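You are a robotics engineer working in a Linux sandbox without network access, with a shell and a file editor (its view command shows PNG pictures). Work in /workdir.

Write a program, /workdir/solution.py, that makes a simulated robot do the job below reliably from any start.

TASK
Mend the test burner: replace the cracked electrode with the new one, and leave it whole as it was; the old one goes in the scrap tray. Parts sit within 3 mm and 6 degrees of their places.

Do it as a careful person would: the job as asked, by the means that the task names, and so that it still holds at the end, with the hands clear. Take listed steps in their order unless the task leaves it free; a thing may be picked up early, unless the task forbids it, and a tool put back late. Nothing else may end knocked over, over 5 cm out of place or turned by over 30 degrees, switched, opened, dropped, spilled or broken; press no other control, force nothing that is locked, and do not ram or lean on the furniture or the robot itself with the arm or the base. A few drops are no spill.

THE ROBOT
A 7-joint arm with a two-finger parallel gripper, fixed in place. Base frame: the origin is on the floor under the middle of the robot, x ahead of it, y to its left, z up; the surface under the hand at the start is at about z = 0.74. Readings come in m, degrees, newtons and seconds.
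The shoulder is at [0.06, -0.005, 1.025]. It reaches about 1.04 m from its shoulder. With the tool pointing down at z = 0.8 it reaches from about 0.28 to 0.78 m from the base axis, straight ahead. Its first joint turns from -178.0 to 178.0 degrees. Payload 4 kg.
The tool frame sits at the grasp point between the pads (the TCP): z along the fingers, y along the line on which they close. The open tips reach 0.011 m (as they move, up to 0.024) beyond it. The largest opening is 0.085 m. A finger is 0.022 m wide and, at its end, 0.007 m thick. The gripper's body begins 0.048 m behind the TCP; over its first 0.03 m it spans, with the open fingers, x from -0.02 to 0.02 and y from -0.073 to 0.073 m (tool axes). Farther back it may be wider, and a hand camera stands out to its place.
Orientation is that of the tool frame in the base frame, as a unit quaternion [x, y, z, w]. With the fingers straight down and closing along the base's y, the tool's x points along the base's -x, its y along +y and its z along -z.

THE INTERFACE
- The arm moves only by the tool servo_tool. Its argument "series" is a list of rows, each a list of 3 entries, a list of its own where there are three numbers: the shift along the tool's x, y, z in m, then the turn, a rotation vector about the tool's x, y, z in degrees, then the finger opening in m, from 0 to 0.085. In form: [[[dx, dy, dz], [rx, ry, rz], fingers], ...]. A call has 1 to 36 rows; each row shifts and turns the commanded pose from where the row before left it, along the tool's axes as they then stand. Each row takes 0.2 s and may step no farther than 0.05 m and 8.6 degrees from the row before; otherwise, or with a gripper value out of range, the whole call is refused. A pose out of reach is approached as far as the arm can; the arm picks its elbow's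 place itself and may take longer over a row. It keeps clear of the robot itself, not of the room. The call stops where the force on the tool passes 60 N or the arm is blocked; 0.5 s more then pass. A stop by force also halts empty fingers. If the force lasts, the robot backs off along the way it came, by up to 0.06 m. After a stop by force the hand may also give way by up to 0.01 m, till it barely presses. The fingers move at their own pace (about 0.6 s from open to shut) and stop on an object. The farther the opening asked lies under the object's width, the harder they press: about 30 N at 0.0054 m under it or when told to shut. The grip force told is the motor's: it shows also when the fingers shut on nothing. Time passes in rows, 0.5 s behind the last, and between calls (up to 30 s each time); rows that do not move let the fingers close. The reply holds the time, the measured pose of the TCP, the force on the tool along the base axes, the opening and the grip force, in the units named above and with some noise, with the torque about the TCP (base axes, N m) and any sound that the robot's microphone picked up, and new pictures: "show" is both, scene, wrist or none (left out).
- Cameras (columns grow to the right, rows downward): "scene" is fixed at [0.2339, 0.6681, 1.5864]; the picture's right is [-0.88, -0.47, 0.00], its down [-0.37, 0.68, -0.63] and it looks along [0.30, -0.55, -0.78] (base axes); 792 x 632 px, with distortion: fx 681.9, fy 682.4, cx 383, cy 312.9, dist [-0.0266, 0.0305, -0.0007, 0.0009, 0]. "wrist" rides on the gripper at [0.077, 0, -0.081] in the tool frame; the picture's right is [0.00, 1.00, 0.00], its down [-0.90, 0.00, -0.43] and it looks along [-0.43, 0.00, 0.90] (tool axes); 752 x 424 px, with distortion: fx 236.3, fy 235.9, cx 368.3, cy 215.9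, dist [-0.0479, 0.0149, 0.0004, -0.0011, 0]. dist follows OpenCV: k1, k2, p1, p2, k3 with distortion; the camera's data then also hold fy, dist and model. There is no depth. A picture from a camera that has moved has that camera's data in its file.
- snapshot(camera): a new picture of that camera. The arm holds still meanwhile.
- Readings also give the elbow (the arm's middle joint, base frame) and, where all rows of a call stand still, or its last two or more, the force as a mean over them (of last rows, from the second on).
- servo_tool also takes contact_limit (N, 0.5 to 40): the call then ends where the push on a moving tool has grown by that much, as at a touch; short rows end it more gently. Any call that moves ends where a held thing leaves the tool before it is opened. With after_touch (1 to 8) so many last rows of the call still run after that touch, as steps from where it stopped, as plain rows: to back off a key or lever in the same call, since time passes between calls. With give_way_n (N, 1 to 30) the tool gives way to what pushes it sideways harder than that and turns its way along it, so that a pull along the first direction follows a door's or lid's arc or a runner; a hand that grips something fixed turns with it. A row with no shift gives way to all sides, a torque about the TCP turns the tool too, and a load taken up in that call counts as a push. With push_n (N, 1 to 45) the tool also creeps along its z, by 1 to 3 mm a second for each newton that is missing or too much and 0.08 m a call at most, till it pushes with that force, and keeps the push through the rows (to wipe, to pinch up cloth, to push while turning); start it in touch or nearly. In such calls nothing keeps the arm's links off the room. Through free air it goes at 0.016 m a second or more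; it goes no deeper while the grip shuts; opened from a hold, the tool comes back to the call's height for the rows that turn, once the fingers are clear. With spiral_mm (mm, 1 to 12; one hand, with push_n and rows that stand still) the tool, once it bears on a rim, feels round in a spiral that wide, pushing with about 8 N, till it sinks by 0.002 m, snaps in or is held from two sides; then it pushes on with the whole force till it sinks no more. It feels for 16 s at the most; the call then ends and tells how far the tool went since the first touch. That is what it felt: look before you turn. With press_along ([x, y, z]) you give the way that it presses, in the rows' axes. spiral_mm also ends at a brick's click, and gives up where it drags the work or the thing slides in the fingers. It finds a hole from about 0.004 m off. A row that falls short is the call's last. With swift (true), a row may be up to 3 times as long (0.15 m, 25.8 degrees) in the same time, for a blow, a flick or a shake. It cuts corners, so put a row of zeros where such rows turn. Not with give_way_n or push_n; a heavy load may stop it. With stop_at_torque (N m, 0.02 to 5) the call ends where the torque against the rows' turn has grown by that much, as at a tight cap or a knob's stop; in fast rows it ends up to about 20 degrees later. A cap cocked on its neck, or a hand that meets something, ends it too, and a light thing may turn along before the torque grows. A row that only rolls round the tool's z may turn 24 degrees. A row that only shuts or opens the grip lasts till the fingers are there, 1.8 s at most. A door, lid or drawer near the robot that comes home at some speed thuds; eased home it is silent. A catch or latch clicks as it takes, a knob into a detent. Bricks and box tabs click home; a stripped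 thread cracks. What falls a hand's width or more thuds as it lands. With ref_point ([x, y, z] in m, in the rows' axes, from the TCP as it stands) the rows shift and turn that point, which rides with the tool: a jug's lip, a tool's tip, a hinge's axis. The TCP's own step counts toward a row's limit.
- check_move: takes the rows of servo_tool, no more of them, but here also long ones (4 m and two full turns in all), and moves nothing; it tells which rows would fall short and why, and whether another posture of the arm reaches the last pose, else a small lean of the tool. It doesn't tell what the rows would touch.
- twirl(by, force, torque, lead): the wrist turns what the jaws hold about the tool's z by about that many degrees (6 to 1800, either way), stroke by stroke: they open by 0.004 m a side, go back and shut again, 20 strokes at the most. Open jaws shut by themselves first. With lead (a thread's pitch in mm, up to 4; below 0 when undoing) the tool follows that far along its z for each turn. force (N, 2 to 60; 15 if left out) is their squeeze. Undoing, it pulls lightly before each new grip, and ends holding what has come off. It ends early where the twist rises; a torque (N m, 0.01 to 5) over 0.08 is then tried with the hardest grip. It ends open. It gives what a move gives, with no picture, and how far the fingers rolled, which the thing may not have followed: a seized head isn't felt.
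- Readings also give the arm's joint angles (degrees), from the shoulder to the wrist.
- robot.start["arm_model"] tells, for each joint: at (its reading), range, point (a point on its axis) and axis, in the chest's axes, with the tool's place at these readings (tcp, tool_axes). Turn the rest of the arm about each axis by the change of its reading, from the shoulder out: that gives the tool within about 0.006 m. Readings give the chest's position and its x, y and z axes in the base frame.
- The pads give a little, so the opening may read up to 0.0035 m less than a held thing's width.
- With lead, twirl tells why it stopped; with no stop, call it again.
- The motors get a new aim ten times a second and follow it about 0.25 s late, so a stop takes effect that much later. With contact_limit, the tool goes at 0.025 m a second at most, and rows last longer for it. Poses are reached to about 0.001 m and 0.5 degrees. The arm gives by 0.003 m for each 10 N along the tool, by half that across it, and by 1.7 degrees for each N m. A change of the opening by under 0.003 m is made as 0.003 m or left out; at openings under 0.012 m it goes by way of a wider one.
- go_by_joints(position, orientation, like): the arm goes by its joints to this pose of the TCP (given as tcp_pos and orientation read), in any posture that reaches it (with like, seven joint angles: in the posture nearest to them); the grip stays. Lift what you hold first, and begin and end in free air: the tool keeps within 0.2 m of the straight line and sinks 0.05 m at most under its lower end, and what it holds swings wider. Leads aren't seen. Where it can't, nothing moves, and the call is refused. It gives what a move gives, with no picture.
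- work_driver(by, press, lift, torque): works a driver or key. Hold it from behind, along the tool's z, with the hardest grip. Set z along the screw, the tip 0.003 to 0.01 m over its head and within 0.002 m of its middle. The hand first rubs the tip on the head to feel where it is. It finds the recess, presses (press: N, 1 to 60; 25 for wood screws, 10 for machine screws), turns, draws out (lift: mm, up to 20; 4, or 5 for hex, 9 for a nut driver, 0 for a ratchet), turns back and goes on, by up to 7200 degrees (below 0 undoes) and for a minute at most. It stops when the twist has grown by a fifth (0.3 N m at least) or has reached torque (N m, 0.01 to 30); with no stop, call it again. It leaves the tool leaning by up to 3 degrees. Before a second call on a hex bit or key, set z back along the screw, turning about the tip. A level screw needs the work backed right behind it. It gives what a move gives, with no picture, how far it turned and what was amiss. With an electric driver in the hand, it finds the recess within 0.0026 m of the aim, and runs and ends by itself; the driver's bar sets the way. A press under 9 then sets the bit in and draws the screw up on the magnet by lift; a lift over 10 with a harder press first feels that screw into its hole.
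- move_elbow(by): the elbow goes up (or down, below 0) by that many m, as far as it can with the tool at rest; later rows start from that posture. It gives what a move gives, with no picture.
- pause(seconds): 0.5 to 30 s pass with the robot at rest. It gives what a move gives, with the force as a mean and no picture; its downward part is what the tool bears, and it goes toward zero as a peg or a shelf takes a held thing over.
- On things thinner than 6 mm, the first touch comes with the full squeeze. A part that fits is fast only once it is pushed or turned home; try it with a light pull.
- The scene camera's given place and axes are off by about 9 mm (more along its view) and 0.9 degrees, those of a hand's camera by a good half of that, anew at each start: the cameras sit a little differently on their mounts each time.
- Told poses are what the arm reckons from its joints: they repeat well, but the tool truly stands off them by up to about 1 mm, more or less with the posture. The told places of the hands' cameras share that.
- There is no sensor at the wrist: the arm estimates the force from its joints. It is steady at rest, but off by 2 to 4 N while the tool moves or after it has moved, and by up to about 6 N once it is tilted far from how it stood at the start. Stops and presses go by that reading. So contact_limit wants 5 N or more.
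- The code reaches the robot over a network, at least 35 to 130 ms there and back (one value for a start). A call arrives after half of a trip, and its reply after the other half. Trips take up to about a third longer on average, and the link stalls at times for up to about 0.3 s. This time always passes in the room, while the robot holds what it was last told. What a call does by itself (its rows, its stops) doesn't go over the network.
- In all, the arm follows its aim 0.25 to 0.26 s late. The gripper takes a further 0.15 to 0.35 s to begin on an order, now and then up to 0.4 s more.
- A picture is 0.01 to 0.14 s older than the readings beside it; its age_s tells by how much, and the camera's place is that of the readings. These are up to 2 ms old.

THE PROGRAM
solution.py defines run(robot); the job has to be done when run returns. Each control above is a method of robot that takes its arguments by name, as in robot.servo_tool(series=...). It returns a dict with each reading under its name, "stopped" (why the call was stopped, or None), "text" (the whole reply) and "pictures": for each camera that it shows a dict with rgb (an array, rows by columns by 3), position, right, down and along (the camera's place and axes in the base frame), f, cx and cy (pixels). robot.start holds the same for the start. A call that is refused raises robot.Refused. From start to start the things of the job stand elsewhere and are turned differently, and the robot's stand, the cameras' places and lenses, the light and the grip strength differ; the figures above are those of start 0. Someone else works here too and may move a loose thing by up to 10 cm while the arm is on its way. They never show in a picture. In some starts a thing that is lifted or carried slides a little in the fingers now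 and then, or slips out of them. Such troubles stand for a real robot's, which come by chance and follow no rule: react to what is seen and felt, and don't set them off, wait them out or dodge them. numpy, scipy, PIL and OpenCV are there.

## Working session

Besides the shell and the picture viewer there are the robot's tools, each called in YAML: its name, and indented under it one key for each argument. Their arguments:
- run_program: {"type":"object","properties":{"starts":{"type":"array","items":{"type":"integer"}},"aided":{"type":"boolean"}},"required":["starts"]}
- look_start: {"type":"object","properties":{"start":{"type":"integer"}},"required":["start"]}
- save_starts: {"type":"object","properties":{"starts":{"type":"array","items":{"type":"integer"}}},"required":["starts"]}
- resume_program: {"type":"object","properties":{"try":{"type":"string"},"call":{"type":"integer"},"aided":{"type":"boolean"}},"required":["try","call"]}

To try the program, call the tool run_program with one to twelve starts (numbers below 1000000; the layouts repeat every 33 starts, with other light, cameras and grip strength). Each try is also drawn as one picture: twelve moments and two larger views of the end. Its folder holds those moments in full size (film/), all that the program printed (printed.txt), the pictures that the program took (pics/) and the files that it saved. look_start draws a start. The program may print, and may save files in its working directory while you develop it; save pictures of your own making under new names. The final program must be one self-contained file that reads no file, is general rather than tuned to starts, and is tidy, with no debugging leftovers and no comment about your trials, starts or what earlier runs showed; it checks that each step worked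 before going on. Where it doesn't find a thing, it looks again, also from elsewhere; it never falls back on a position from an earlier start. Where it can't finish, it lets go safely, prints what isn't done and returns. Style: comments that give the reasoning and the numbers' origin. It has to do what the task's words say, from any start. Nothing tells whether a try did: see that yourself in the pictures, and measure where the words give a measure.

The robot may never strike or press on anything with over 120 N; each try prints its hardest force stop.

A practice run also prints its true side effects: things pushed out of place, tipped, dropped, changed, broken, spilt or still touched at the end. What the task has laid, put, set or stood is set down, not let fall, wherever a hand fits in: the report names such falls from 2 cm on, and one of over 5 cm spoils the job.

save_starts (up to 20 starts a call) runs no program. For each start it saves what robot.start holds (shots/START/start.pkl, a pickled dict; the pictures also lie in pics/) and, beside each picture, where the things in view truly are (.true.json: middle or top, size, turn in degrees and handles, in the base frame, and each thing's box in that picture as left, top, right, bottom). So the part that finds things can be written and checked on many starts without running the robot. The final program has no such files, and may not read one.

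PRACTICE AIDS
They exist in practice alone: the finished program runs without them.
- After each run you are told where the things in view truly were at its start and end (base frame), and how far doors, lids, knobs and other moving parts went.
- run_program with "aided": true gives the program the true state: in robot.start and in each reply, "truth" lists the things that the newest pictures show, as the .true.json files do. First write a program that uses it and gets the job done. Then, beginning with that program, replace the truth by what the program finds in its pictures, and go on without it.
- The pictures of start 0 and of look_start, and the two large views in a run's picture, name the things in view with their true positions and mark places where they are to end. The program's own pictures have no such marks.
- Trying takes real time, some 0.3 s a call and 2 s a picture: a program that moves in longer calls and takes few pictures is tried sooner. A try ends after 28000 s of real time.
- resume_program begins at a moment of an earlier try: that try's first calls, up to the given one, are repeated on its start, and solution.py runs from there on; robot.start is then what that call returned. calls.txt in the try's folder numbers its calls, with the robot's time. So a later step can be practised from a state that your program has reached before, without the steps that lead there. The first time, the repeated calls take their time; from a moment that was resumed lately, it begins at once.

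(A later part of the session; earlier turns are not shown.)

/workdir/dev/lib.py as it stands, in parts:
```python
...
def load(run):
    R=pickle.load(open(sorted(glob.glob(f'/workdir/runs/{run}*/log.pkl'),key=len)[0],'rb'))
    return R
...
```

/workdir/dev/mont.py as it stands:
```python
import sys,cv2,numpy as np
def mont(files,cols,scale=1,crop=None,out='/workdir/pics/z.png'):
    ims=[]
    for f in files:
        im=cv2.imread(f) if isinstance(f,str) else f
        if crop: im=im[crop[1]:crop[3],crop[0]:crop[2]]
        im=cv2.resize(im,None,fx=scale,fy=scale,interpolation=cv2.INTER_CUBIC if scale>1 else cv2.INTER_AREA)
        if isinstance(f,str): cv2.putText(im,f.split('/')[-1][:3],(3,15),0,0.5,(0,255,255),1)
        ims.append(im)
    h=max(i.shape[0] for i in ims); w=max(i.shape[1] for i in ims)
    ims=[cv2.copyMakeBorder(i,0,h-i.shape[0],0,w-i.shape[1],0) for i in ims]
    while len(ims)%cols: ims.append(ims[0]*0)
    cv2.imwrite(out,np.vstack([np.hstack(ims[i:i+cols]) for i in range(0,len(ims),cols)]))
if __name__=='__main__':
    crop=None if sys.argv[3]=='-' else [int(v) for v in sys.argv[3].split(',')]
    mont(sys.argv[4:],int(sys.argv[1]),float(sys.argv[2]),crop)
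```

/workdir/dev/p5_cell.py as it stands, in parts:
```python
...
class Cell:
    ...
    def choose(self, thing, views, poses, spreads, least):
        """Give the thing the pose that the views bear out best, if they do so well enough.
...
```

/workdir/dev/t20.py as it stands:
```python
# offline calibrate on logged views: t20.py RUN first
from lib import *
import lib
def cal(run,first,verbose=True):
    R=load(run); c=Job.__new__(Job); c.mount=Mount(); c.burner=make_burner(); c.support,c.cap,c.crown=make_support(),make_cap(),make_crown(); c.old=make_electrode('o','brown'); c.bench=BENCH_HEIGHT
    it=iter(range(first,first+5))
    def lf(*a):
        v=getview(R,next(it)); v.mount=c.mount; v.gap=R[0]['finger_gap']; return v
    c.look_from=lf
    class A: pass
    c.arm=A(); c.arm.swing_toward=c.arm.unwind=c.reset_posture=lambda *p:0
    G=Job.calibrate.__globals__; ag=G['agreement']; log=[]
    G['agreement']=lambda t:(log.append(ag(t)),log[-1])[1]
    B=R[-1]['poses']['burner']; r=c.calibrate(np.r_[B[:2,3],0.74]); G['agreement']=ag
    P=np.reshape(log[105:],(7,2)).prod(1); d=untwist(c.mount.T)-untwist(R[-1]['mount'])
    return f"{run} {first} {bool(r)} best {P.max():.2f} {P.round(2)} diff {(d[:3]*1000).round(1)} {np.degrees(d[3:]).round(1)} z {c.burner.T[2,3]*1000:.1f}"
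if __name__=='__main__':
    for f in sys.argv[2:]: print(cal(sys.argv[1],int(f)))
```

View /workdir/runs/049_start175/film.png

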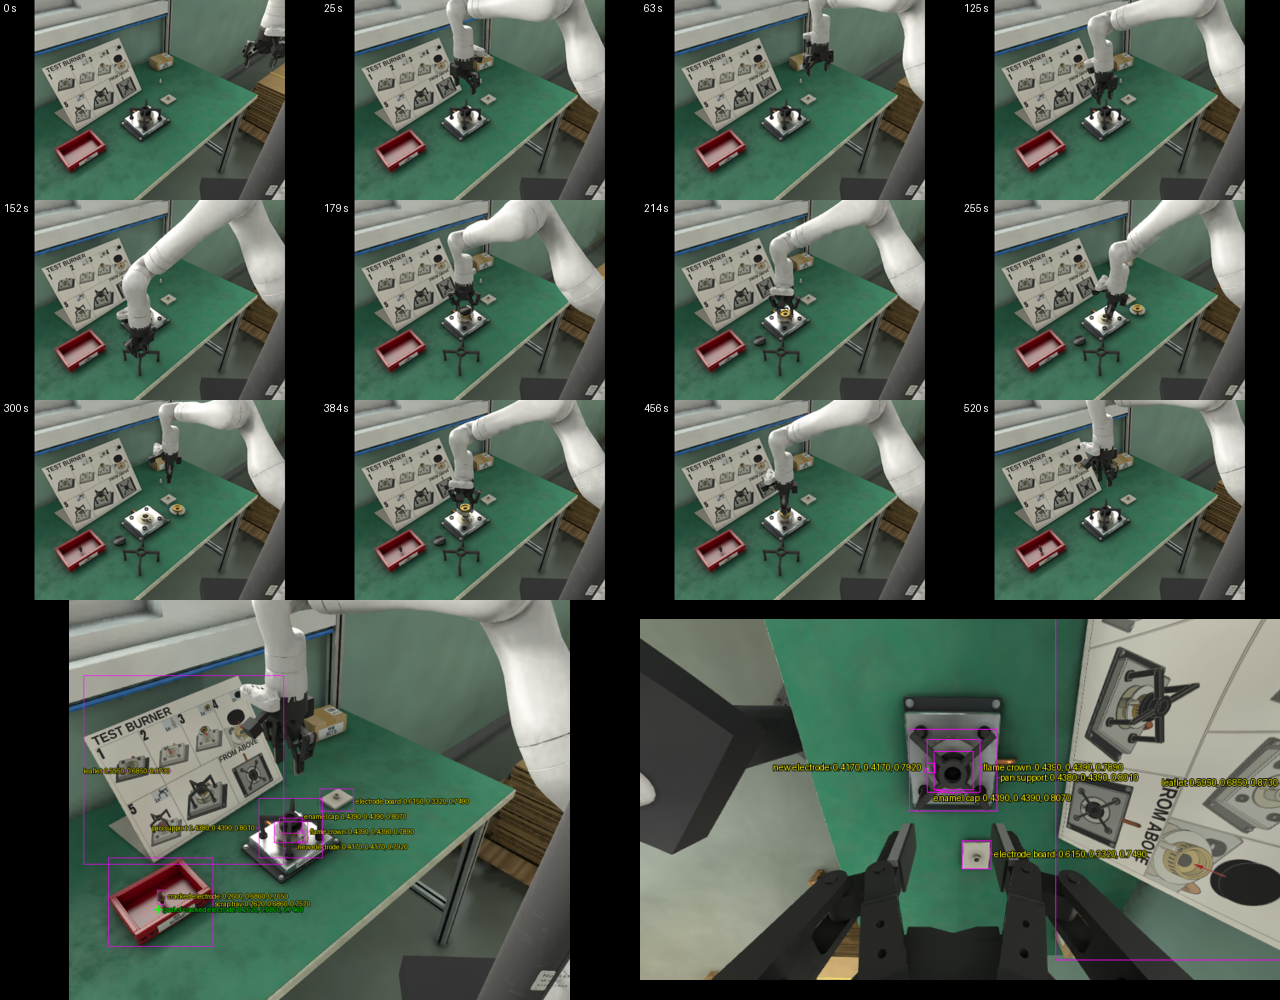

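```bash
cd /workdir; grep -n "new electrode" runs/049_start175/log.txt | cut -c1-210 | head -40; echo; grep -A8 -B6 "SETBACK confirm" runs/049_start22/log.txt | cut -c1-200
```

```text
27:  67.7 c20  p6      measure new electrode [0, 1, 2, 3, 4, 5, 6] 0.50 uvz=[ 185.42 -279.38   10.37] yaw=147.2 tilt=101.0 moved=[1.32 1.32 0.  ]   ERR=[ 16.21  -0.14 -12.42] true yaw=-62.0 tilt=0
28:  67.7 c20  p6      measure new electrode [0, 1, 2, 3, 4, 5, 6] 0.55 uvz=[ 205.31 -307.86   10.38] yaw=-59.4 tilt=101.0 moved=[ 2.27 -2.05  0.01]   ERR=[ 13.16  -5.51 -12.41] true yaw=-62.0 tilt=0
29:  67.7 c20  p6     choose new electrode False None 
30:  67.7 c20  p6     LOCATE new electrode
31: 108.7 c25  p8       measure new electrode [7, 8] 0.67 uvz=[  27.28 -167.59    8.4 ] yaw=-45.0 tilt=0.0 moved=[-0.28 -1.33  0.  ]   ERR=[-193.39  -36.79    8.83] true yaw=-62.0 tilt=0
32: 108.7 c25  p8       measure new electrode [7, 8] 0.75 uvz=[  26.09 -199.36   18.78] yaw=-90.9 tilt=101.0 moved=[ 0.   -2.9   0.01]   ERR=[-185.11  -46.36   -4.01] true yaw=-62.0 tilt=0
33: 108.7 c25  p8       measure new electrode [7, 8] 0.71 uvz=[  32.67 -198.15   18.81] yaw=-77.0 tilt=101.0 moved=[ 4.88 -5.    0.04]   ERR=[-184.23  -44.47   -3.99] true yaw=-62.0 tilt=0
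34: 108.7 c25  p8       measure new electrode [7, 8] 0.55 uvz=[  25.96 -156.96   18.78] yaw=105.3 tilt=101.0 moved=[ 1.9  -0.22  0.01]   ERR=[-185.21  -39.69   -4.02] true yaw=-62.0 tilt=0
35: 108.7 c25  p8       measure new electrode [7, 8] 0.80 uvz=[  32.55 -157.18   18.8 ] yaw=76.7 tilt=101.0 moved=[ 2.14 -4.52  0.03]   ERR=[-186.97  -41.98   -3.99] true yaw=-62.0 tilt=0
36: 108.7 c25  p8       measure new electrode [7, 8] 0.70 uvz=[  34.03 -147.76   18.77] yaw=72.9 tilt=101.0 moved=[-0.57 -1.44  0.01]   ERR=[-193.68  -34.91   -4.02] true yaw=-62.0 tilt=0
37: 108.7 c25  p8       measure new electrode [7, 8] 0.50 uvz=[58.2  47.16 30.03] yaw=-45.0 tilt=0.0 moved=[-2.13  2.5   0.03]   ERR=[-323.24  137.03   30.46] true yaw=-62.0 tilt=0
38: 108.7 c25  p8      choose new electrode True uvz=[  32.55 -157.18   18.8 ] yaw=76.7 tilt=101.0  ERR=[-186.97  -41.98   -3.99] true yaw=-62.0 tilt=0
39: 120.8 c29  p10      measure new electrode [9, 10] 0.72 uvz=[  51.43 -197.98    8.49] yaw=-45.1 tilt=0.0 moved=[-3.87 -5.26  0.09]   ERR=[-154.84  -41.24    8.92] true yaw=-62.0 tilt=0
40: 120.8 c29  p10      measure new electrode [9, 10] 0.51 uvz=[  23.92 -197.55   18.72] yaw=176.9 tilt=101.0 moved=[-1.37 -1.62 -0.05]   ERR=[-160.34  -47.61   -4.08] true yaw=-62.0 tilt=0
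41: 120.8 c29  p10     choose new electrode True uvz=[  51.43 -197.98    8.49] yaw=-45.1 tilt=0.0  ERR=[-154.84  -41.24    8.92] true yaw=-62.0 tilt=0
101: 285.3 c114 p38    === TRANSFER new electrode on_seat cpu=80
105: 292.1 c116 p39       measure new electrode [39] 0.38 uvz=[  52.12 -197.62    8.49] yaw=76.7 tilt=0.0 moved=[0.24 0.75 0.  ]   ERR=[-154.6   -40.49    8.92] true yaw=-62.0 tilt=0
106: 292.1 c116 p39       SETBACK confirm the new electrode is not where it was
108: 294.0 c117 p39    LOCATE new electrode
109: 301.2 c121 p41      measure new electrode [40, 41] 0.87 uvz=[ 189.86 -277.63   -0.09] yaw=-48.9 tilt=0.1 moved=[-0.03  0.68 -0.09]   ERR=[-0.63  0.18  0.33] true yaw=-62.0 tilt=0
110: 301.2 c121 p41      measure new electrode [40, 41] 0.53 uvz=[ -7.86 -37.02  40.36] yaw=-44.1 tilt=101.0 moved=[ 2.94  0.98 -0.01]   ERR=[-329.66   30.48   17.56] true yaw=-62.0 tilt=0
111: 301.2 c121 p41      measure new electrode [40, 41] 0.51 uvz=[ 185.47 -270.18   10.32] yaw=120.9 tilt=101.0 moved=[-1.81  0.19 -0.06]   ERR=[  9.59  -2.31 -12.49] true yaw=-62.0 tilt=0
112: 301.2 c121 p41      measure new electrode [40, 41] 0.51 uvz=[ 41.16 -73.46  40.37] yaw=-145.0 tilt=101.0 moved=[-2.13  0.97 -0.  ]   ERR=[-246.73   58.48   17.57] true yaw=-62.0 tilt=0
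113: 301.2 c121 p41     choose new electrode True uvz=[ 189.86 -277.63   -0.09] yaw=-48.9 tilt=0.1  ERR=[-0.63  0.18  0.33] true yaw=-62.0 tilt=0
114: 311.3 c125 p43      measure new electrode [42, 43] 0.91 uvz=[ 189.75 -277.66   -0.11] yaw=-44.9 tilt=0.1 moved=[-0.04 -0.09 -0.11]   ERR=[-0.67  0.09  0.32] true yaw=-62.0 tilt=0
115: 311.3 c125 p43      measure new electrode [42, 43] 0.90 uvz=[ 189.81 -277.71   -0.16] yaw=-48.5 tilt=0.1 moved=[ 0.01 -0.1  -0.06]   ERR=[-0.62  0.09  0.27] true yaw=-62.0 tilt=0
116: 311.3 c125 p43     choose new electrode True uvz=[ 189.75 -277.66   -0.11] yaw=-44.9 tilt=0.1  ERR=[-0.67  0.09  0.32] true yaw=-62.0 tilt=0
117: 311.3 c125 p43    === TRANSFER new electrode on_seat cpu=85
120: 318.5 c128 p44       measure new electrode [44] 1.00 uvz=[ 189.95 -277.75   -0.12] yaw=76.7 tilt=0.1 moved=[ 0.2   0.07 -0.01]   ERR=[-0.47  0.16  0.31] true yaw=-62.0 tilt=0
121: 320.4 c130 p45       measure new electrode [45] 1.00 uvz=[ 189.8  -277.83   -0.12] yaw=76.7 tilt=0.1 moved=[-0.04 -0.16 -0.01]   ERR=[-0.51  0.    0.3 ] true yaw=-62.0 tilt=0
122: 326.5 c134 p46      grip new electrode [46]  uvz=[ 190.04 -276.98   -0.1 ] yaw=76.7 tilt=0.0 inhand waist=[-0.29 -0.   16.22] gap=0.008  ERR=[-0.93  0.79 -0.67] true yaw=-62.0 tilt=1
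124: 328.9 c136 p47      grip new electrode [47]  uvz=[ 190.03 -276.68    7.8 ] yaw=76.7 tilt=0.0 inhand waist=[-0.29 -0.   16.22] gap=0.008  ERR=[-0.15 -0.01  0.22] true yaw=-62.0 tilt=1
125: 341.4 c140 p48      grip new electrode [48]  uvz=[-30.35  -0.1   56.18] yaw=45.2 tilt=0.3 inhand waist=[-0.29 -0.   16.22] gap=0.008  ERR=[-0.53  0.13 -0.4 ] true yaw=-94.0 tilt=0
129: 359.6 c149 p50      measure new electrode [49, 50] 0.97 uvz=[-30.52   0.01  32.88] yaw=45.2 tilt=1.4 moved=[-0.12  0.61 -0.13]   ERR=[-0.69  0.46  0.3 ] true yaw=-94.0 tilt=0

 315.5 c134 p44         measure flame crown [44] 0.82 uvz=[-106.22 -155.66   -0.21] yaw=3.8 tilt=0.1 moved=[ 1.14 -0.17 -0.21]   ERR=[ 0.19  0.41 -0.18] true yaw=120.0 tilt=0
 315.5 c134 p44        choose flame crown True uvz=[-106.22 -155.66   -0.21] yaw=3.8 tilt=0.1  ERR=[ 0.19  0.41 -0.18] true yaw=120.0 tilt=0
 315.5 c134 p44        mark flame crown 1.00 uvz=[-106.22 -155.66   -0.21] yaw=-58.2 tilt=0.1
 315.5 c134 p44        measure flame crown [44] 0.85 uvz=[-106.23 -155.67   -0.21] yaw=-59.7 tilt=0.1 moved=[-0.   -0.01  0.  ]   ERR=[ 0.18  0.39 -0.18] true yaw=120.0 tilt=0
 315.5 c134 p44       MOVED seen
 315.5 c134 p44       measure flame crown [44] 0.84 uvz=[-106.31 -155.72   -0.34] yaw=-59.7 tilt=0.1 moved=[-0.08 -0.03 -0.14]   ERR=[ 0.1   0.35 -0.31] true yaw=120.0 tilt=0
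 315.5 c134 p44       SETBACK confirm the flame crown is not where it was
 315.5 c134 p44    free_hand
 317.8 c135 p44    LOCATE flame crown
 329.0 c139 p46      measure flame crown [45, 46] 0.90 uvz=[-106.06 -155.83   -0.01] yaw=8.9 tilt=0.1 moved=[ 0.29 -0.15 -0.01]   ERR=[0.39 0.21 0.02] true yaw=120.0 tilt=0
 329.0 c139 p46      measure flame crown [45, 46] 0.69 uvz=[-106.51 -155.65   34.8 ] yaw=-179.3 tilt=180.0 moved=[-0.23 -5.95  1.5 ]   ERR=[-0.13  0.41  1.53] true yaw=120.0 tilt=0
 329.0 c139 p46     choose flame crown True uvz=[-106.06 -155.83   -0.01] yaw=8.9 tilt=0.1  ERR=[0.39 0.21 0.02] true yaw=120.0 tilt=0
 329.0 c139 p46     mark flame crown 1.00 uvz=[-106.06 -155.83   -0.01] yaw=-61.1 tilt=0.1
 329.0 c139 p46     measure flame crown [45, 46] 0.92 uvz=[-106.06 -155.83   -0.01] yaw=-59.8 tilt=0.1 moved=[-0. -0.  0.]   ERR=[0.38 0.19 0.02] true yaw=120.0 tilt=0
 329.0 c139 p46    === TRANSFER flame crown on_seat cpu=86
```

```bash
cd /workdir; cat dev/lib.py; cat dev/show.py; cat dev/t21.py | head -60; sed -n 18,30p runs/049_start175/log.txt | cut -c1-200
```

```text
import sys,pickle,time,json,glob
sys.path.insert(0,'/workdir/dev')
for f in sorted(glob.glob('/workdir/dev/p[1-9]_*.py')):
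    if 'old' not in f: exec(compile(open(f).read(),f,'exec'),globals())
from mont import mont
np.set_printoptions(precision=2,suppress=True,linewidth=160)
MT=pose((0.077,0,-0.0815),Rotation.from_matrix(np.array([[0,-.90276,-.43014],[1,0,0],[0,-.43014,.90276]])).as_matrix())
def mkview(l,mount,cam='wrist'):
    v=View(l['pictures'][cam],mount,None)
    tool=v.told@inverse(MT) if cam=='wrist' else pose(l['tcp_pos'],Rotation.from_quat(l['orientation']).as_matrix())
    v.hand=make_hand(tool,l['finger_gap']); v.gap=l['finger_gap']; return v
def draw(v,bodies=(),traces=(),crop=None,scale=1.0,mask=None,gamma=0.8):
    if crop is None: crop=(0,0)+tuple(v.size)
    im=v.image.copy()
    if mask is not None: im[...,2]+=70*(1-mask)
    im=np.uint8(255*(im[crop[1]:crop[3],crop[0]:crop[2],::-1].clip(0,255)/255.)**gamma)
    im=cv2.resize(im,None,fx=scale,fy=scale,interpolation=cv2.INTER_CUBIC)
    def dot(q,c,r=12): cv2.circle(im,tuple(np.int32(((q-crop[:2]+0.5)*scale-0.5)*16)),r,c,-1,cv2.LINE_AA,4)
    for b in bodies:
        X,_=b.edges(v.eye,0.003,'tbsm'); X=X[v.shows(X)]
        if len(X)==0: continue
        if b.solids: X=X[~b.hides(X,v.eye,0.0002)]
        for q in v.project(X): dot(q,(0,255,255),8)
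    for t in traces:
        if t.view is v:
            for q,m,w in zip(v.project(apply(t.body.T,t.points)),t.misses(),t.weights): dot(q,(255,128,0) if w<0.15 else (0,255,0) if abs(m)<0.6 else (0,0,255))
    return im
def around(v,p,w,h):
    c=v.project(np.asarray(p)); x=int(np.clip(c[0]-w/2,0,v.size[0]-w)); y=int(np.clip(c[1]-h/2,0,v.size[1]-h)); return (x,y,x+w,y+h)
def truth(l,name):
    for t in l.get('truth',[]):
        if t['name']==name and 'centre' in t: return t
def load(run):
    R=pickle.load(open(sorted(glob.glob(f'/workdir/runs/{run}*/log.pkl'),key=len)[0],'rb'))
    return R
def getview(R,i):
    r=R[i]; p=dict(r['pictures']['wrist']); p['rgb']=cv2.imdecode(p['rgb'],1); m=Mount(); m.T=R[-1]['mount']
    v=View(p,m,make_hand(r['hand'],r['finger_gap'])); v.gap=r['finger_gap']; v.index=i; return v
def getthings(R,i):
    th=[make_burner(),make_tray(),make_board(),make_support(),make_cap(),make_crown(),make_electrode('cracked electrode','other'),make_electrode('new electrode','ceramic'),make_leaflet(0)]
    for t in th: t.T=R[i]['poses'].get(t.name)
    return {t.name:t for t in th}
from lib import *
# show.py run cols scale crop|- overlay(0/1) i j k ...
R=load(sys.argv[1]); crop=None if sys.argv[4]=='-' else tuple(int(v) for v in sys.argv[4].split(','))
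ims=[]
for i in map(int,sys.argv[6:]):
    v=getview(R,i); th=[t for t in getthings(R,i if sys.argv[5]!='2' else min(i+1,len(R)-1)).values() if t.T is not None] if sys.argv[5]!='0' else []
    im=draw(v,th,crop=crop,scale=float(sys.argv[3])); cv2.putText(im,str(i),(3,15),0,0.6,(0,255,255),2); ims.append(im)
mont(ims,int(sys.argv[2]))
from t20 import *
ims=[]; tb=Cell.trace_burner
def f(self,view,rough,parts):
    r=tb(self,view,rough,parts); b=make_burner(); b.T=r[1]; w=make_whole_burner(); w.T=rough
    print(view.index,'rough',rough[:3,3]*1000,round(yaw_of(rough),1),'fit',r[1][:3,3]*1000,round(yaw_of(r[1]),1))
    ims.append(draw(view,[b],crop=around(view,r[1][:3,3]+[0,0,.03],280,280),scale=1.2)); return r
Cell.trace_burner=f
print(cal(sys.argv[1],int(sys.argv[2]))); mont(ims[2:],3)
  67.7 c20  p6      measure spare socket [0, 1, 2, 3, 4, 5, 6] 0.94 uvz=[  50.06 -199.35   -0.55] yaw=-0.1 tilt=0.1 moved=[ 0.28  2.28 -0.55]  
  67.7 c20  p6      measure spare socket [0, 1, 2, 3, 4, 5, 6] 0.94 uvz=[  50.06 -199.35   -0.55] yaw=-0.1 tilt=0.1 moved=[-3.72 -1.71 -0.55]  
  67.7 c20  p6      measure spare socket [0, 1, 2, 3, 4, 5, 6] 0.94 uvz=[  50.06 -199.35   -0.55] yaw=-0.1 tilt=0.1 moved=[-3.72 -1.71 -0.55]  
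  67.7 c20  p6      measure spare socket [0, 1, 2, 3, 4, 5, 6] 0.58 uvz=[  50.07 -191.86   -0.29] yaw=0.0 tilt=0.0 moved=[ 6.99 -4.4  -0.29]  
  67.7 c20  p6     choose spare socket True uvz=[  50.06 -199.35   -0.55] yaw=-0.1 tilt=0.1 
  67.7 c20  p6      measure scrap tray [0, 1, 2, 3, 4, 5, 6] 0.68 uvz=[ 50.03 300.     0.23] yaw=0.0 tilt=0.8 moved=[-2.74 -4.21  0.23]   ERR=[-0.86  0.33  0.66] true yaw=-45.0 tilt=0
  67.7 c20  p6      measure scrap tray [0, 1, 2, 3, 4, 5, 6] 0.67 uvz=[ 50.05 300.     0.23] yaw=0.0 tilt=0.8 moved=[3.26 1.79 0.22]   ERR=[-0.85  0.33  0.65] true yaw=-45.0 tilt=0
  67.7 c20  p6      measure scrap tray [0, 1, 2, 3, 4, 5, 6] 0.60 uvz=[ 70.6  281.19   1.17] yaw=90.3 tilt=0.3 moved=[ 7.31 -3.03  1.17]   ERR=[27.2   1.51  1.6 ] true yaw=-45.0 tilt=0
  67.7 c20  p6     choose scrap tray True uvz=[ 50.03 300.     0.23] yaw=0.0 tilt=0.8  ERR=[-0.86  0.33  0.66] true yaw=-45.0 tilt=0
  67.7 c20  p6      measure new electrode [0, 1, 2, 3, 4, 5, 6] 0.50 uvz=[ 185.42 -279.38   10.37] yaw=147.2 tilt=101.0 moved=[1.32 1.32 0.  ]   ERR=[ 16.21  -0.14 -12.42] true yaw=-62.0 tilt=0
  67.7 c20  p6      measure new electrode [0, 1, 2, 3, 4, 5, 6] 0.55 uvz=[ 205.31 -307.86   10.38] yaw=-59.4 tilt=101.0 moved=[ 2.27 -2.05  0.01]   ERR=[ 13.16  -5.51 -12.41] true yaw=-62.0 tilt=0
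  67.7 c20  p6     choose new electrode False None 
  67.7 c20  p6     LOCATE new electrode
```

```bash
cd /workdir/dev; cat mont.py; python3 show.py 049_start175 2 0.9 - 0 5 6 7 8 9 10; ls -t /tmp/*.png /workdir/*.png /workdir/dev/*.png 2>/dev/null | head -3
```

```text
import sys,cv2,numpy as np
def mont(files,cols,scale=1,crop=None,out='/workdir/pics/z.png'):
    ims=[]
    for f in files:
        im=cv2.imread(f) if isinstance(f,str) else f
        if crop: im=im[crop[1]:crop[3],crop[0]:crop[2]]
        im=cv2.resize(im,None,fx=scale,fy=scale,interpolation=cv2.INTER_CUBIC if scale>1 else cv2.INTER_AREA)
        if isinstance(f,str): cv2.putText(im,f.split('/')[-1][:3],(3,15),0,0.5,(0,255,255),1)
        ims.append(im)
    h=max(i.shape[0] for i in ims); w=max(i.shape[1] for i in ims)
    ims=[cv2.copyMakeBorder(i,0,h-i.shape[0],0,w-i.shape[1],0) for i in ims]
    while len(ims)%cols: ims.append(ims[0]*0)
    cv2.imwrite(out,np.vstack([np.hstack(ims[i:i+cols]) for i in range(0,len(ims),cols)]))
if __name__=='__main__':
    crop=None if sys.argv[3]=='-' else [int(v) for v in sys.argv[3].split(',')]
    mont(sys.argv[4:],int(sys.argv[1]),float(sys.argv[2]),crop)
```

View /workdir/pics/z.png

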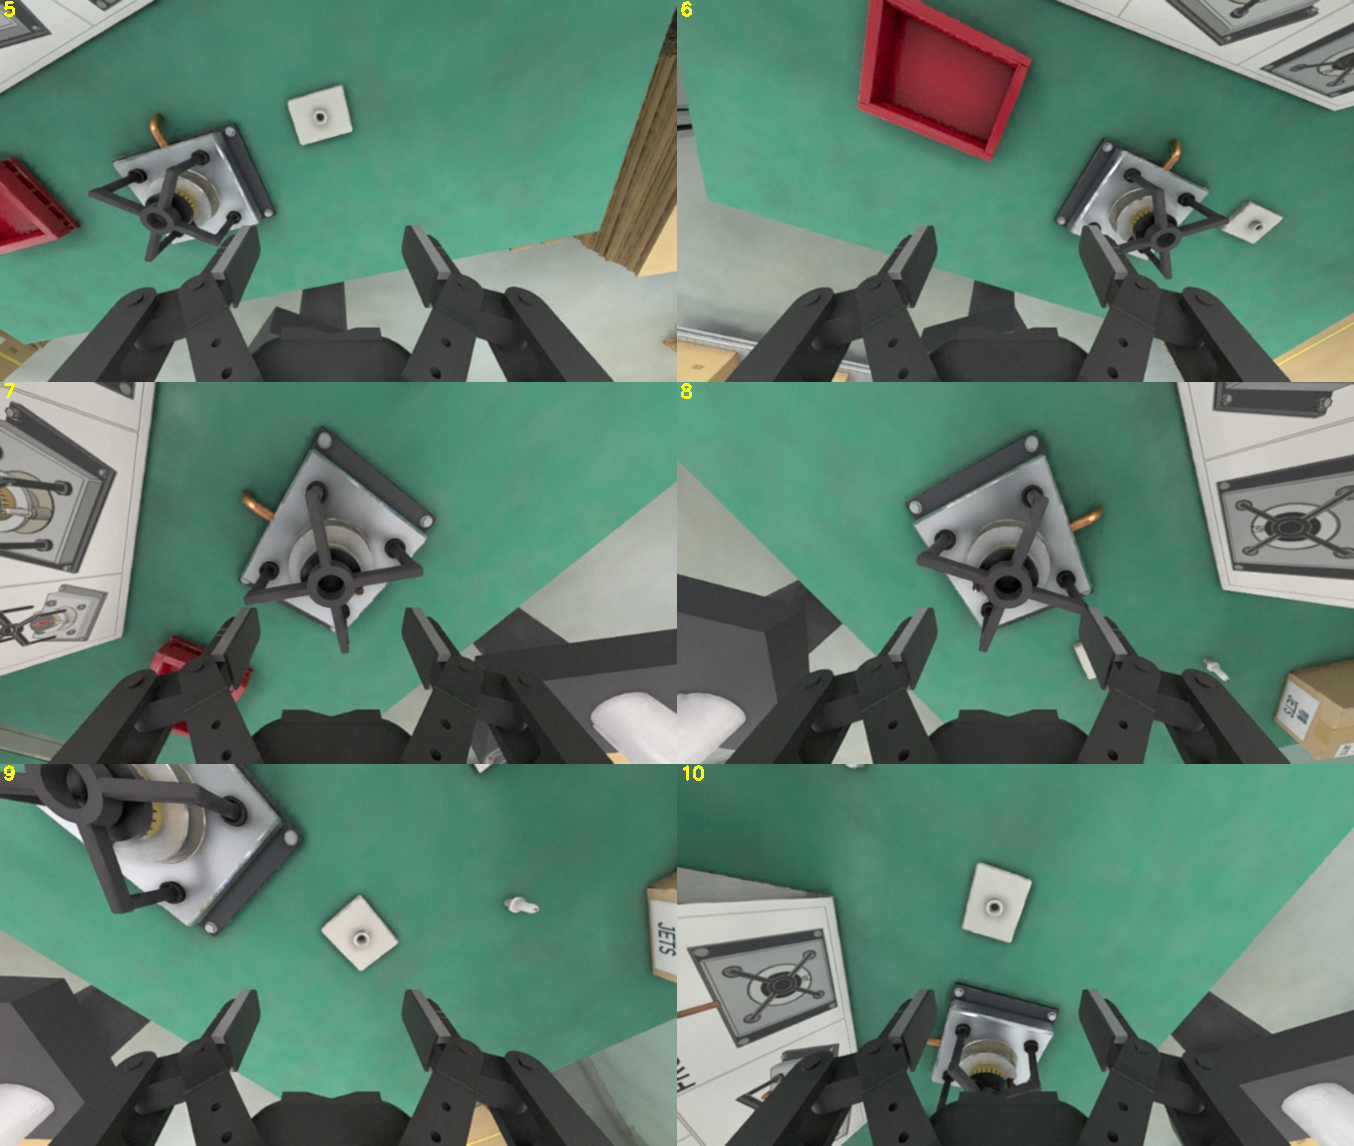

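```bash
cd /workdir; ls shots | wc -l; ls shots/175 shots/175/pics; python3 - <<'E'
import json,glob,numpy as np
rows=[]
for d in sorted(glob.glob('shots/*'),key=lambda s:int(s.split('/')[1])):
    T={}
    for f in glob.glob(d+'/pics/*.true.json'):
        j=json.load(open(f))
        for t in (j if isinstance(j,list) else j.get('things',[])):
            if 'centre' in t or 'middle' in t: T[t['name']]=t
    if 'new electrode' in T and 'pan support' in T and 'cracked electrode' in T:
        g=lambda n:np.array(T[n].get('centre',T[n].get('middle')))
        b=g('pan support'); u=b-g('cracked electrode'); a=np.round(np.degrees(np.arctan2(u[1],u[0]))/45)*45; a=np.radians(a)
        R=np.array([[np.cos(a),np.sin(a)],[-np.sin(a),np.cos(a)]]); e=g('new electrode')
        rows.append((int(d.split('/')[1]),*(R@(e-b)[:2]*1000),e[2]*1000,np.hypot(*e[:2])*1000))
    else: print(d,'missing',list(T))
rows=np.array(rows); np.set_printoptions(precision=0,suppress=True,linewidth=200)
print(len(rows)); print(rows[np.argsort(-np.hypot(rows[:,1],rows[:,2]))][:14]); print(rows[:,1:].min(0),rows[:,1:].max(0))
import cv2
im=np.full((800,800,3),255,np.uint8)
for r in rows: cv2.circle(im,(int(400-r[2]),int(400-r[1])),4,(0,0,255),-1)
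cv2.rectangle(im,(400-91,400-68),(400+91,400+68),(0,0,0),1); cv2.rectangle(im,(400+200-35,400-50-28),(400+200+35,400-50+28),(0,0,0),1)
cv2.imwrite('pics/z.png',im)
E
```

```text
113
shots/175:
pics
start.pkl

shots/175/pics:
000_scene.json
000_scene.png
000_scene.true.json
000_wrist.json
000_wrist.png
000_wrist.true.json
113
[[  10.  190. -278.  759.  856.]
 [ 109.  190. -278.  759.  856.]
 [ 175.  190. -278.  759.  856.]
 [ 142.  190. -278.  759.  856.]
 [ 141.   28. -310.  759.  667.]
 [ 174.   28. -310.  759.  667.]
 [ 108.   28. -310.  759.  667.]
 [   9.   28. -310.  759.  667.]
 [  20.  146. -233.  759.  739.]
 [ 119.  146. -233.  759.  739.]
 [ 152.  146. -233.  759.  739.]
 [ 165.  -60. -259.  759.  473.]
 [   0.  -60. -259.  759.  473.]
 [ 132.  -60. -259.  759.  473.]]
[-135. -310.  747.  410.] [190.  72. 767. 856.]
```

View /workdir/pics/z.png

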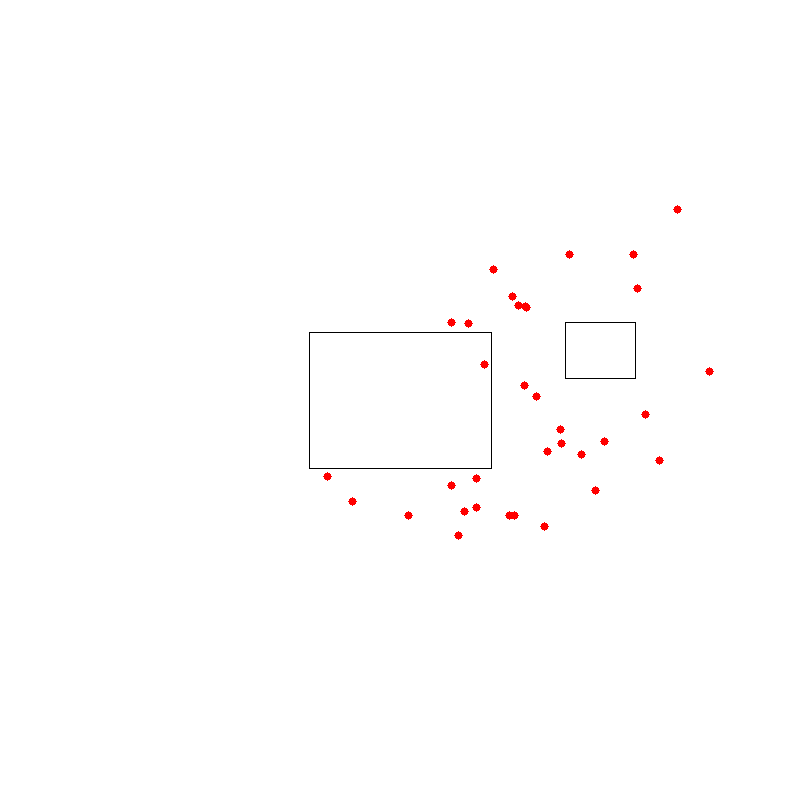

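```bash
cd /workdir; python3 - <<'E'
import glob,re,collections
# scores of the chosen pose in choose(), true vs false, from aided logs
out=collections.defaultdict(list)
for f in sorted(glob.glob('runs/0[3-4]*/log.txt')):
    L=open(f).read().split('\n'); ms=[]
    for l in L:
        m=re.search(r'measure (.*?) \[(.*?)\] (\d\.\d\d) (uvz=\[.*?\])',l)
        if m: ms.append(m.groups()); continue
        m=re.search(r'choose (.*?) True (uvz=\[.*?\]).*ERR=\[(.*?)\]',l)
        if m:
            s=[x for x in ms if x[0]==m[1] and x[3]==m[2]]
            e=[float(v) for v in re.findall(r'-?\d+\.?\d*',m[3])]
            if s: out[m[1]].append((float(s[-1][2]),len(s[-1][1].split(',')),round(sum(v*v for v in e)**.5),f.split('/')[1]))
            ms=[]
for k,v in out.items():
    if 'tray' in k: continue
    print(k,len(v)); 
    print('  true ',sorted(s for s,n,e,_ in v if e<6 and n==2))
    print('  false',sorted((s,n,e,r) for s,n,e,r in v if e>=6))
E
```

```text
leaflet 34
  true  []
  false [(0.84, 7, 48, '047_start76'), (0.84, 7, 108, '047_start175'), (0.85, 7, 74, '048_start76'), (0.86, 7, 108, '049_start175'), (0.92, 7, 97, '048_start175'), (0.94, 5, 98, '048_start175'), (0.96, 5, 48, '047_start76'), (0.96, 5, 108, '049_start175'), (0.98, 5, 108, '047_start175'), (1.0, 5, 74, '048_start76')]
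new electrode 29
  true  [0.77, 0.8, 0.87, 0.91, 0.93, 0.94, 0.95, 0.95, 0.97, 0.98, 1.0]
  false [(0.71, 7, 20, '048_start76'), (0.72, 2, 160, '049_start175'), (0.75, 7, 17, '047_start175'), (0.78, 7, 19, '047_start76'), (0.8, 2, 192, '049_start175')]
pan support 50
  true  [0.68, 0.69, 0.69, 0.69, 0.69, 0.69, 0.69, 0.69, 0.7, 0.7, 0.71, 0.71, 0.71, 0.71, 0.71, 0.71, 0.71, 0.71, 0.71, 0.71, 0.72, 0.72, 0.72, 0.72, 0.72, 0.72, 0.73, 0.73, 0.73, 0.74, 0.74, 0.87, 0.88, 0.89, 0.89, 0.89, 0.9, 0.9, 0.91, 0.92, 0.93, 0.95, 0.95, 0.95, 0.95, 0.95, 0.96, 0.97, 0.98, 0.98]
  false []
flame crown 8
  true  [0.84, 0.85, 0.88, 0.9]
  false []
cap 5
  true  [0.77, 0.86, 0.9, 0.93, 0.97]
  false []
```

```bash
cd /workdir; python3 - <<'E'
import glob,re,collections
for f in sorted(glob.glob('runs/0[2-4]*/log.txt')):
    L=open(f).read().split('\n'); ms=[]
    for l in L:
        m=re.search(r'measure (.*?) \[(.*?)\] (\d\.\d\d) (uvz=\[.*?\])',l)
        if m: ms.append(m.groups()); continue
        m=re.search(r'choose (.*?electrode) True (uvz=\[.*?\]) yaw=\S+ (tilt=\S+)(.*ERR=\[(.*?)\])?',l)
        if m:
            s=[x for x in ms if x[0]==m[1] and x[3]==m[2]]
            e=[float(v) for v in re.findall(r'-?\d+\.?\d*',m[5] or '')]
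            if s and len(s[-1][1].split(','))==2: print(f.split('/')[1],m[1][:3],s[-1][1],s[-1][2],re.sub(r'\.\d*','',m[2]).replace('  ',' '),m[3],round(sum(v*v for v in e)**.5) if e else '')
            ms=[]
E
```

```text
024_start27 cra 32, 33 0.70 uvz=[ 4 66 40] tilt=101.0 1
024_start27 cra 32, 33 0.67 uvz=[ 4 66 39] tilt=97.3 1
024_start27 new 49, 50 0.61 uvz=[-36 -61 31] tilt=3.0 52
024_start27 new 53, 54 0.60 uvz=[ -72 -139  34 ] tilt=147.0 126
024_start27 new 55, 56 0.64 uvz=[ -83 -157  9] tilt=17.0 149
024_start27 new 77, 78 0.62 uvz=[54 52 39] tilt=103.5 131
024_start31 cra 40, 41 0.95 uvz=[-17 51 29] tilt=0.0 1
024_start31 cra 40, 41 0.92 uvz=[-17 50 30 ] tilt=2.3 1
024_start31 new 53, 54 0.83 uvz=[-100  20  10] tilt=101.0 1
024_start31 new 104, 105 0.84 uvz=[ -53 -347  10] tilt=101.0 1
024_start31 new 139, 140 0.82 uvz=[ -53 -347  10] tilt=101.0 1
024_start31 new 167, 168 0.84 uvz=[ -52 -345  10] tilt=101.0 1
024_start33 cra 32, 33 0.94 uvz=[-17 47 29] tilt=0.0 1
024_start33 cra 32, 33 0.94 uvz=[-17 47  29] tilt=1.5 1
024_start33 new 45, 46 0.85 uvz=[ -0 -140  10] tilt=101.0 1
024_start33 new 47, 48 0.87 uvz=[ -0 -140  10] tilt=101.0 1
024_start34 cra 37, 38 0.79 uvz=[-19 43 29] tilt=0.0 1
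024_start34 cra 37, 38 0.79 uvz=[-19 44  29] tilt=0.5 0
024_start34 new 50, 51 0.88 uvz=[ 43 -104  10] tilt=101.0 1
024_start34 new 52, 53 0.81 uvz=[ 42 -104  10] tilt=101.0 1
024_start35 cra 32, 33 0.86 uvz=[-18 47 29] tilt=0.0 1
024_start35 cra 32, 33 0.85 uvz=[-19 47 29 ] tilt=1.0 1
024_start35 cra 39, 40 0.91 uvz=[ 51 300  6] tilt=0.0 2
024_start35 cra 39, 40 0.90 uvz=[ 50 300  6] tilt=1.4 2
024_start35 new 45, 46 0.65 uvz=[165 81 11] tilt=105.4 184
024_start35 new 47, 48 0.69 uvz=[166 100 10] tilt=101.0 172
024_start35 new 49, 50 0.58 uvz=[166  99 10] tilt=96.5 171
024_start35 new 51, 52 0.71 uvz=[ 33 -82 15] tilt=102.0 74
024_start35 new 55, 56 0.67 uvz=[168 91 -1] tilt=17.3 181
024_start35 new 61, 62 0.59 uvz=[158  87  8] tilt=101.3 168
024_start35 new 65, 66 0.62 uvz=[163 81 -1] tilt=8.8 168
024_start35 new 73, 74 0.72 uvz=[ -66 -136  38] tilt=111.2 172
024_start35 new 75, 76 0.59 uvz=[ -80 -149   9] tilt=16.0 175
024_start35 new 85, 86 0.61 uvz=[ -67 -223  10] tilt=7.3 231
024_start35 new 87, 88 0.65 uvz=[ -76 -243  27] tilt=14.0 248
024_start35 new 97, 98 0.77 uvz=[-56 -86 40] tilt=101.2 103
024_start35 new 111, 112 0.59 uvz=[177 93 15] tilt=111.7 201
024_start36 cra 34, 35 0.92 uvz=[-17  52 29] tilt=0.0 1
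024_start36 cra 34, 35 0.94 uvz=[-16 51 29] tilt=2.1 1
024_start36 new 47, 48 0.60 uvz=[63 42 38] tilt=100.3 146
024_start36 new 53, 54 0.78 uvz=[-26 -70 29] tilt=0.0 0
024_start36 new 53, 54 0.87 uvz=[-26 -71 29] tilt=2.2 1
024_start36 new 55, 56 0.87 uvz=[-26 -70 29] tilt=2.2 1
024_start36 new 55, 56 0.88 uvz=[-26 -70 29] tilt=1.5 0
027_start31 new 39, 40 0.95 uvz=[-48 11 29] tilt=0.0 1
027_start35 new 39, 40 0.81 uvz=[ 45 -43 40] tilt=101.0 2
027_start35 new 41, 42 0.79 uvz=[ 45 -43 40 ] tilt=101.0 2
027_start35 new 43, 44 0.82 uvz=[ 45 -43 40] tilt=101.0 2
027_start35 new 45, 46 0.81 uvz=[ 45 -43 40 ] tilt=101.0 2
027_start35 new 47, 48 0.75 uvz=[ 45 -43 40] tilt=101.0 2
027_start35 new 49, 50 0.79 uvz=[ 45 -43 40] tilt=101.0 2
027_start35 new 51, 52 0.83 uvz=[ 45 -43 40 ] tilt=101.0 2
027_start35 new 53, 54 0.76 uvz=[ 45 -43 40] tilt=101.0 2
027_start35 new 55, 56 0.75 uvz=[ 45 -43 40] tilt=101.0 2
027_start35 new 57, 58 0.81 uvz=[ 45 -43 40] tilt=101.0 2
027_start35 new 59, 60 0.80 uvz=[ 45 -43 40] tilt=101.0 2
027_start35 new 61, 62 0.78 uvz=[ 45 -43 40 ] tilt=101.0 2
027_start35 new 63, 64 0.77 uvz=[ 45 -43 40] tilt=101.0 2
027_start35 new 65, 66 0.81 uvz=[ 45 -43 40] tilt=101.0 2
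027_start35 new 67, 68 0.80 uvz=[ 45 -43 40] tilt=101.0 2
027_start35 new 69, 70 0.74 uvz=[ 45 -43 40] tilt=101.0 2
027_start35 new 71, 72 0.82 uvz=[ 45 -43 40] tilt=101.0 2
027_start35 new 73, 74 0.76 uvz=[ 45 -43 40] tilt=101.0 2
027_start35 new 75, 76 0.80 uvz=[ 45 -43 40] tilt=101.0 2
027_start35 new 77, 78 0.74 uvz=[ 45 -43 40 ] tilt=101.0 2
027_start35 new 79, 80 0.83 uvz=[ 45 -43 40 ] tilt=101.0 2
027_start35 new 81, 82 0.78 uvz=[ 45 -43 40] tilt=101.0 2
027_start35 new 83, 84 0.77 uvz=[ 45 -43 40] tilt=101.0 2
027_start35 new 85, 86 0.80 uvz=[ 45 -43 40] tilt=101.0 2
027_start35 new 87, 88 0.76 uvz=[ 45 -43 40] tilt=101.0 2
027_start37 cra 32, 33 0.81 uvz=[-23 26 30] tilt=0.0 2
027_start37 new 45, 46 0.82 uvz=[-92 -35 10] tilt=101.0 2
027_start37 new 47, 48 0.84 uvz=[-92 -35 10 ] tilt=101.0 2
027_start37 new 91, 92 0.91 uvz=[-136 -130  10] tilt=101.0 2
027_start37 new 156, 157 0.88 uvz=[-137 -132  10] tilt=101.0 2
027_start38 new 39, 40 0.85 uvz=[-21 -24 30] tilt=0.0 1
027_start39 cra 42, 43 0.71 uvz=[-21 39 29] tilt=0.0 2
027_start40 cra 32, 33 0.83 uvz=[-85 105  10] tilt=101.0 1
027_start40 cra 34, 35 0.89 uvz=[-85 105 10] tilt=101.0 1
027_start40 new 47, 48 0.88 uvz=[ 33 -35 41] tilt=92.2 1
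027_start41 new 43, 44 0.84 uvz=[ 22 -67 29] tilt=0.0 1
028_start35 new 39, 40 0.80 uvz=[ 45 -46 40] tilt=101.0 1
028_start37 cra 44, 45 0.77 uvz=[-23 26 30] tilt=0.0 2
028_start37 new 59, 60 0.85 uvz=[-36 -43 33] tilt=1.4 2
028_start42 new 39, 40 1.00 uvz=[-19 -57 29] tilt=0.0 1
028_start43 new 41, 42 0.92 uvz=[ 24 -70 30] tilt=0.0 1
028_start44 new 41, 42 0.79 uvz=[-29 -11 40] tilt=101.0 1
028_start45 new 39, 40 0.87 uvz=[ 34 -61 30] tilt=0.0 1
047_start175 new 42, 43 0.95 uvz=[ -61 -329  -0] tilt=0.0 1
047_start76 new 42, 43 0.93 uvz=[ -61 -326  -0] tilt=0.0 1
048_start175 new 7, 8 0.77 uvz=[ 189 -277  -0] tilt=0.0 1
048_start74 new 7, 8 0.98 uvz=[ 36 -84  7] tilt=0.0 1
048_start76 new 7, 8 0.80 uvz=[ 188 -277  -0] tilt=0.1 1
048_start80 new 19, 20 1.00 uvz=[ 77 -68 -0] tilt=0.0 1
049_start175 new 7, 8 0.80 uvz=[ 32 -157  18 ] tilt=101.0 192
049_start175 new 9, 10 0.72 uvz=[ 51 -197  8] tilt=0.0 160
049_start175 new 40, 41 0.87 uvz=[ 189 -277  -0] tilt=0.1 1
049_start175 new 42, 43 0.91 uvz=[ 189 -277  -0] tilt=0.1 1
049_start22 new 7, 8 0.97 uvz=[-114 -109  0] tilt=0.0 1
049_start57 new 7, 8 0.95 uvz=[ 103 -112  -0] tilt=0.0 0
049_start80 new 7, 8 0.94 uvz=[ 77 -68 -0] tilt=0.0 1
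```

```bash
cd /workdir; python3 - <<'E'
import glob,re,collections
res=collections.defaultdict(list)
for f in sorted(glob.glob('runs/0[2-4]*/log.txt')):
    L=open(f).read().split('\n'); ms=[]
    for l in L:
        m=re.search(r'measure (.*?) \[(.*?)\] (\d\.\d\d) (uvz=\[.*?\])',l)
        if m: ms.append(m.groups()); continue
        m=re.search(r'choose (scrap tray|spare socket|leaflet|pan support) (True|False)',l)
        if m:
            s=[x for x in ms if x[0]==m[1]]
            n=len(s[-1][1].split(',')) if s else 0
            res[(m[1],min(n,3))].append((max([float(x[2]) for x in s],default=0),m[2][0],f.split('/')[1].replace('_start',':')))
        if 'choose' in l: ms=[]
for k,v in sorted(res.items()):
    v=sorted(v); print(k,len(v),'low:',' '.join(f'{a}{b}@{c}' for a,b,c in v[:9]),'| median',v[len(v)//2][0])
E
```

```text
('leaflet', 3) 80 low: 0.7T@027:31 0.7T@028:37 0.71T@048:80 0.72T@049:80 0.73T@027:31 0.73T@027:37 0.74T@027:40 0.75T@020:7 0.76T@027:27 | median 0.89
('pan support', 0) 19 low: 0F@034:49 0F@034:49 0F@034:49 0F@034:49 0F@034:49 0F@034:49 0F@034:49 0F@034:49 0F@034:49 | median 0
('pan support', 1) 9 low: 0.82F@034:50 0.88F@020:17 0.88F@024:31 0.88F@034:49 0.89F@022:17 0.9F@034:48 0.91F@035:49 0.92F@034:50 0.93F@035:49 | median 0.89
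('pan support', 2) 58 low: 0.51F@034:49 0.56F@035:49 0.85T@024:31 0.88T@035:49 0.89T@034:46 0.89T@035:49 0.89T@035:49 0.9T@038:49 0.9T@039:49 | median 0.93
('scrap tray', 0) 9 low: 0F@023:22 0F@023:22 0F@023:22 0F@027:39 0F@027:39 0F@027:39 0F@028:37 0F@028:37 0F@028:37 | median 0
('scrap tray', 1) 48 low: 0.76T@020:13 0.92T@027:40 0.95T@024:33 0.95T@028:45 0.96T@023:25 0.96T@048:80 0.97T@020:6 0.97T@020:7 0.97T@024:35 | median 0.99
('scrap tray', 2) 7 low: 0.65F@023:22 0.82T@023:22 0.82T@027:39 0.82T@028:37 0.93T@028:37 0.98T@027:39 0.99T@023:22 | median 0.82
('scrap tray', 3) 49 low: 0.67F@028:37 0.68F@023:22 0.68T@049:175 0.69F@027:39 0.69T@048:175 0.73T@047:175 0.74T@027:37 0.74T@034:47 0.74T@034:49 | median 0.81
('spare socket', 3) 49 low: 0.82T@028:37 0.85T@020:7 0.85T@049:80 0.86T@048:80 0.87T@020:13 0.87T@020:17 0.87T@024:34 0.87T@027:39 0.87T@047:76 | median 0.92
```

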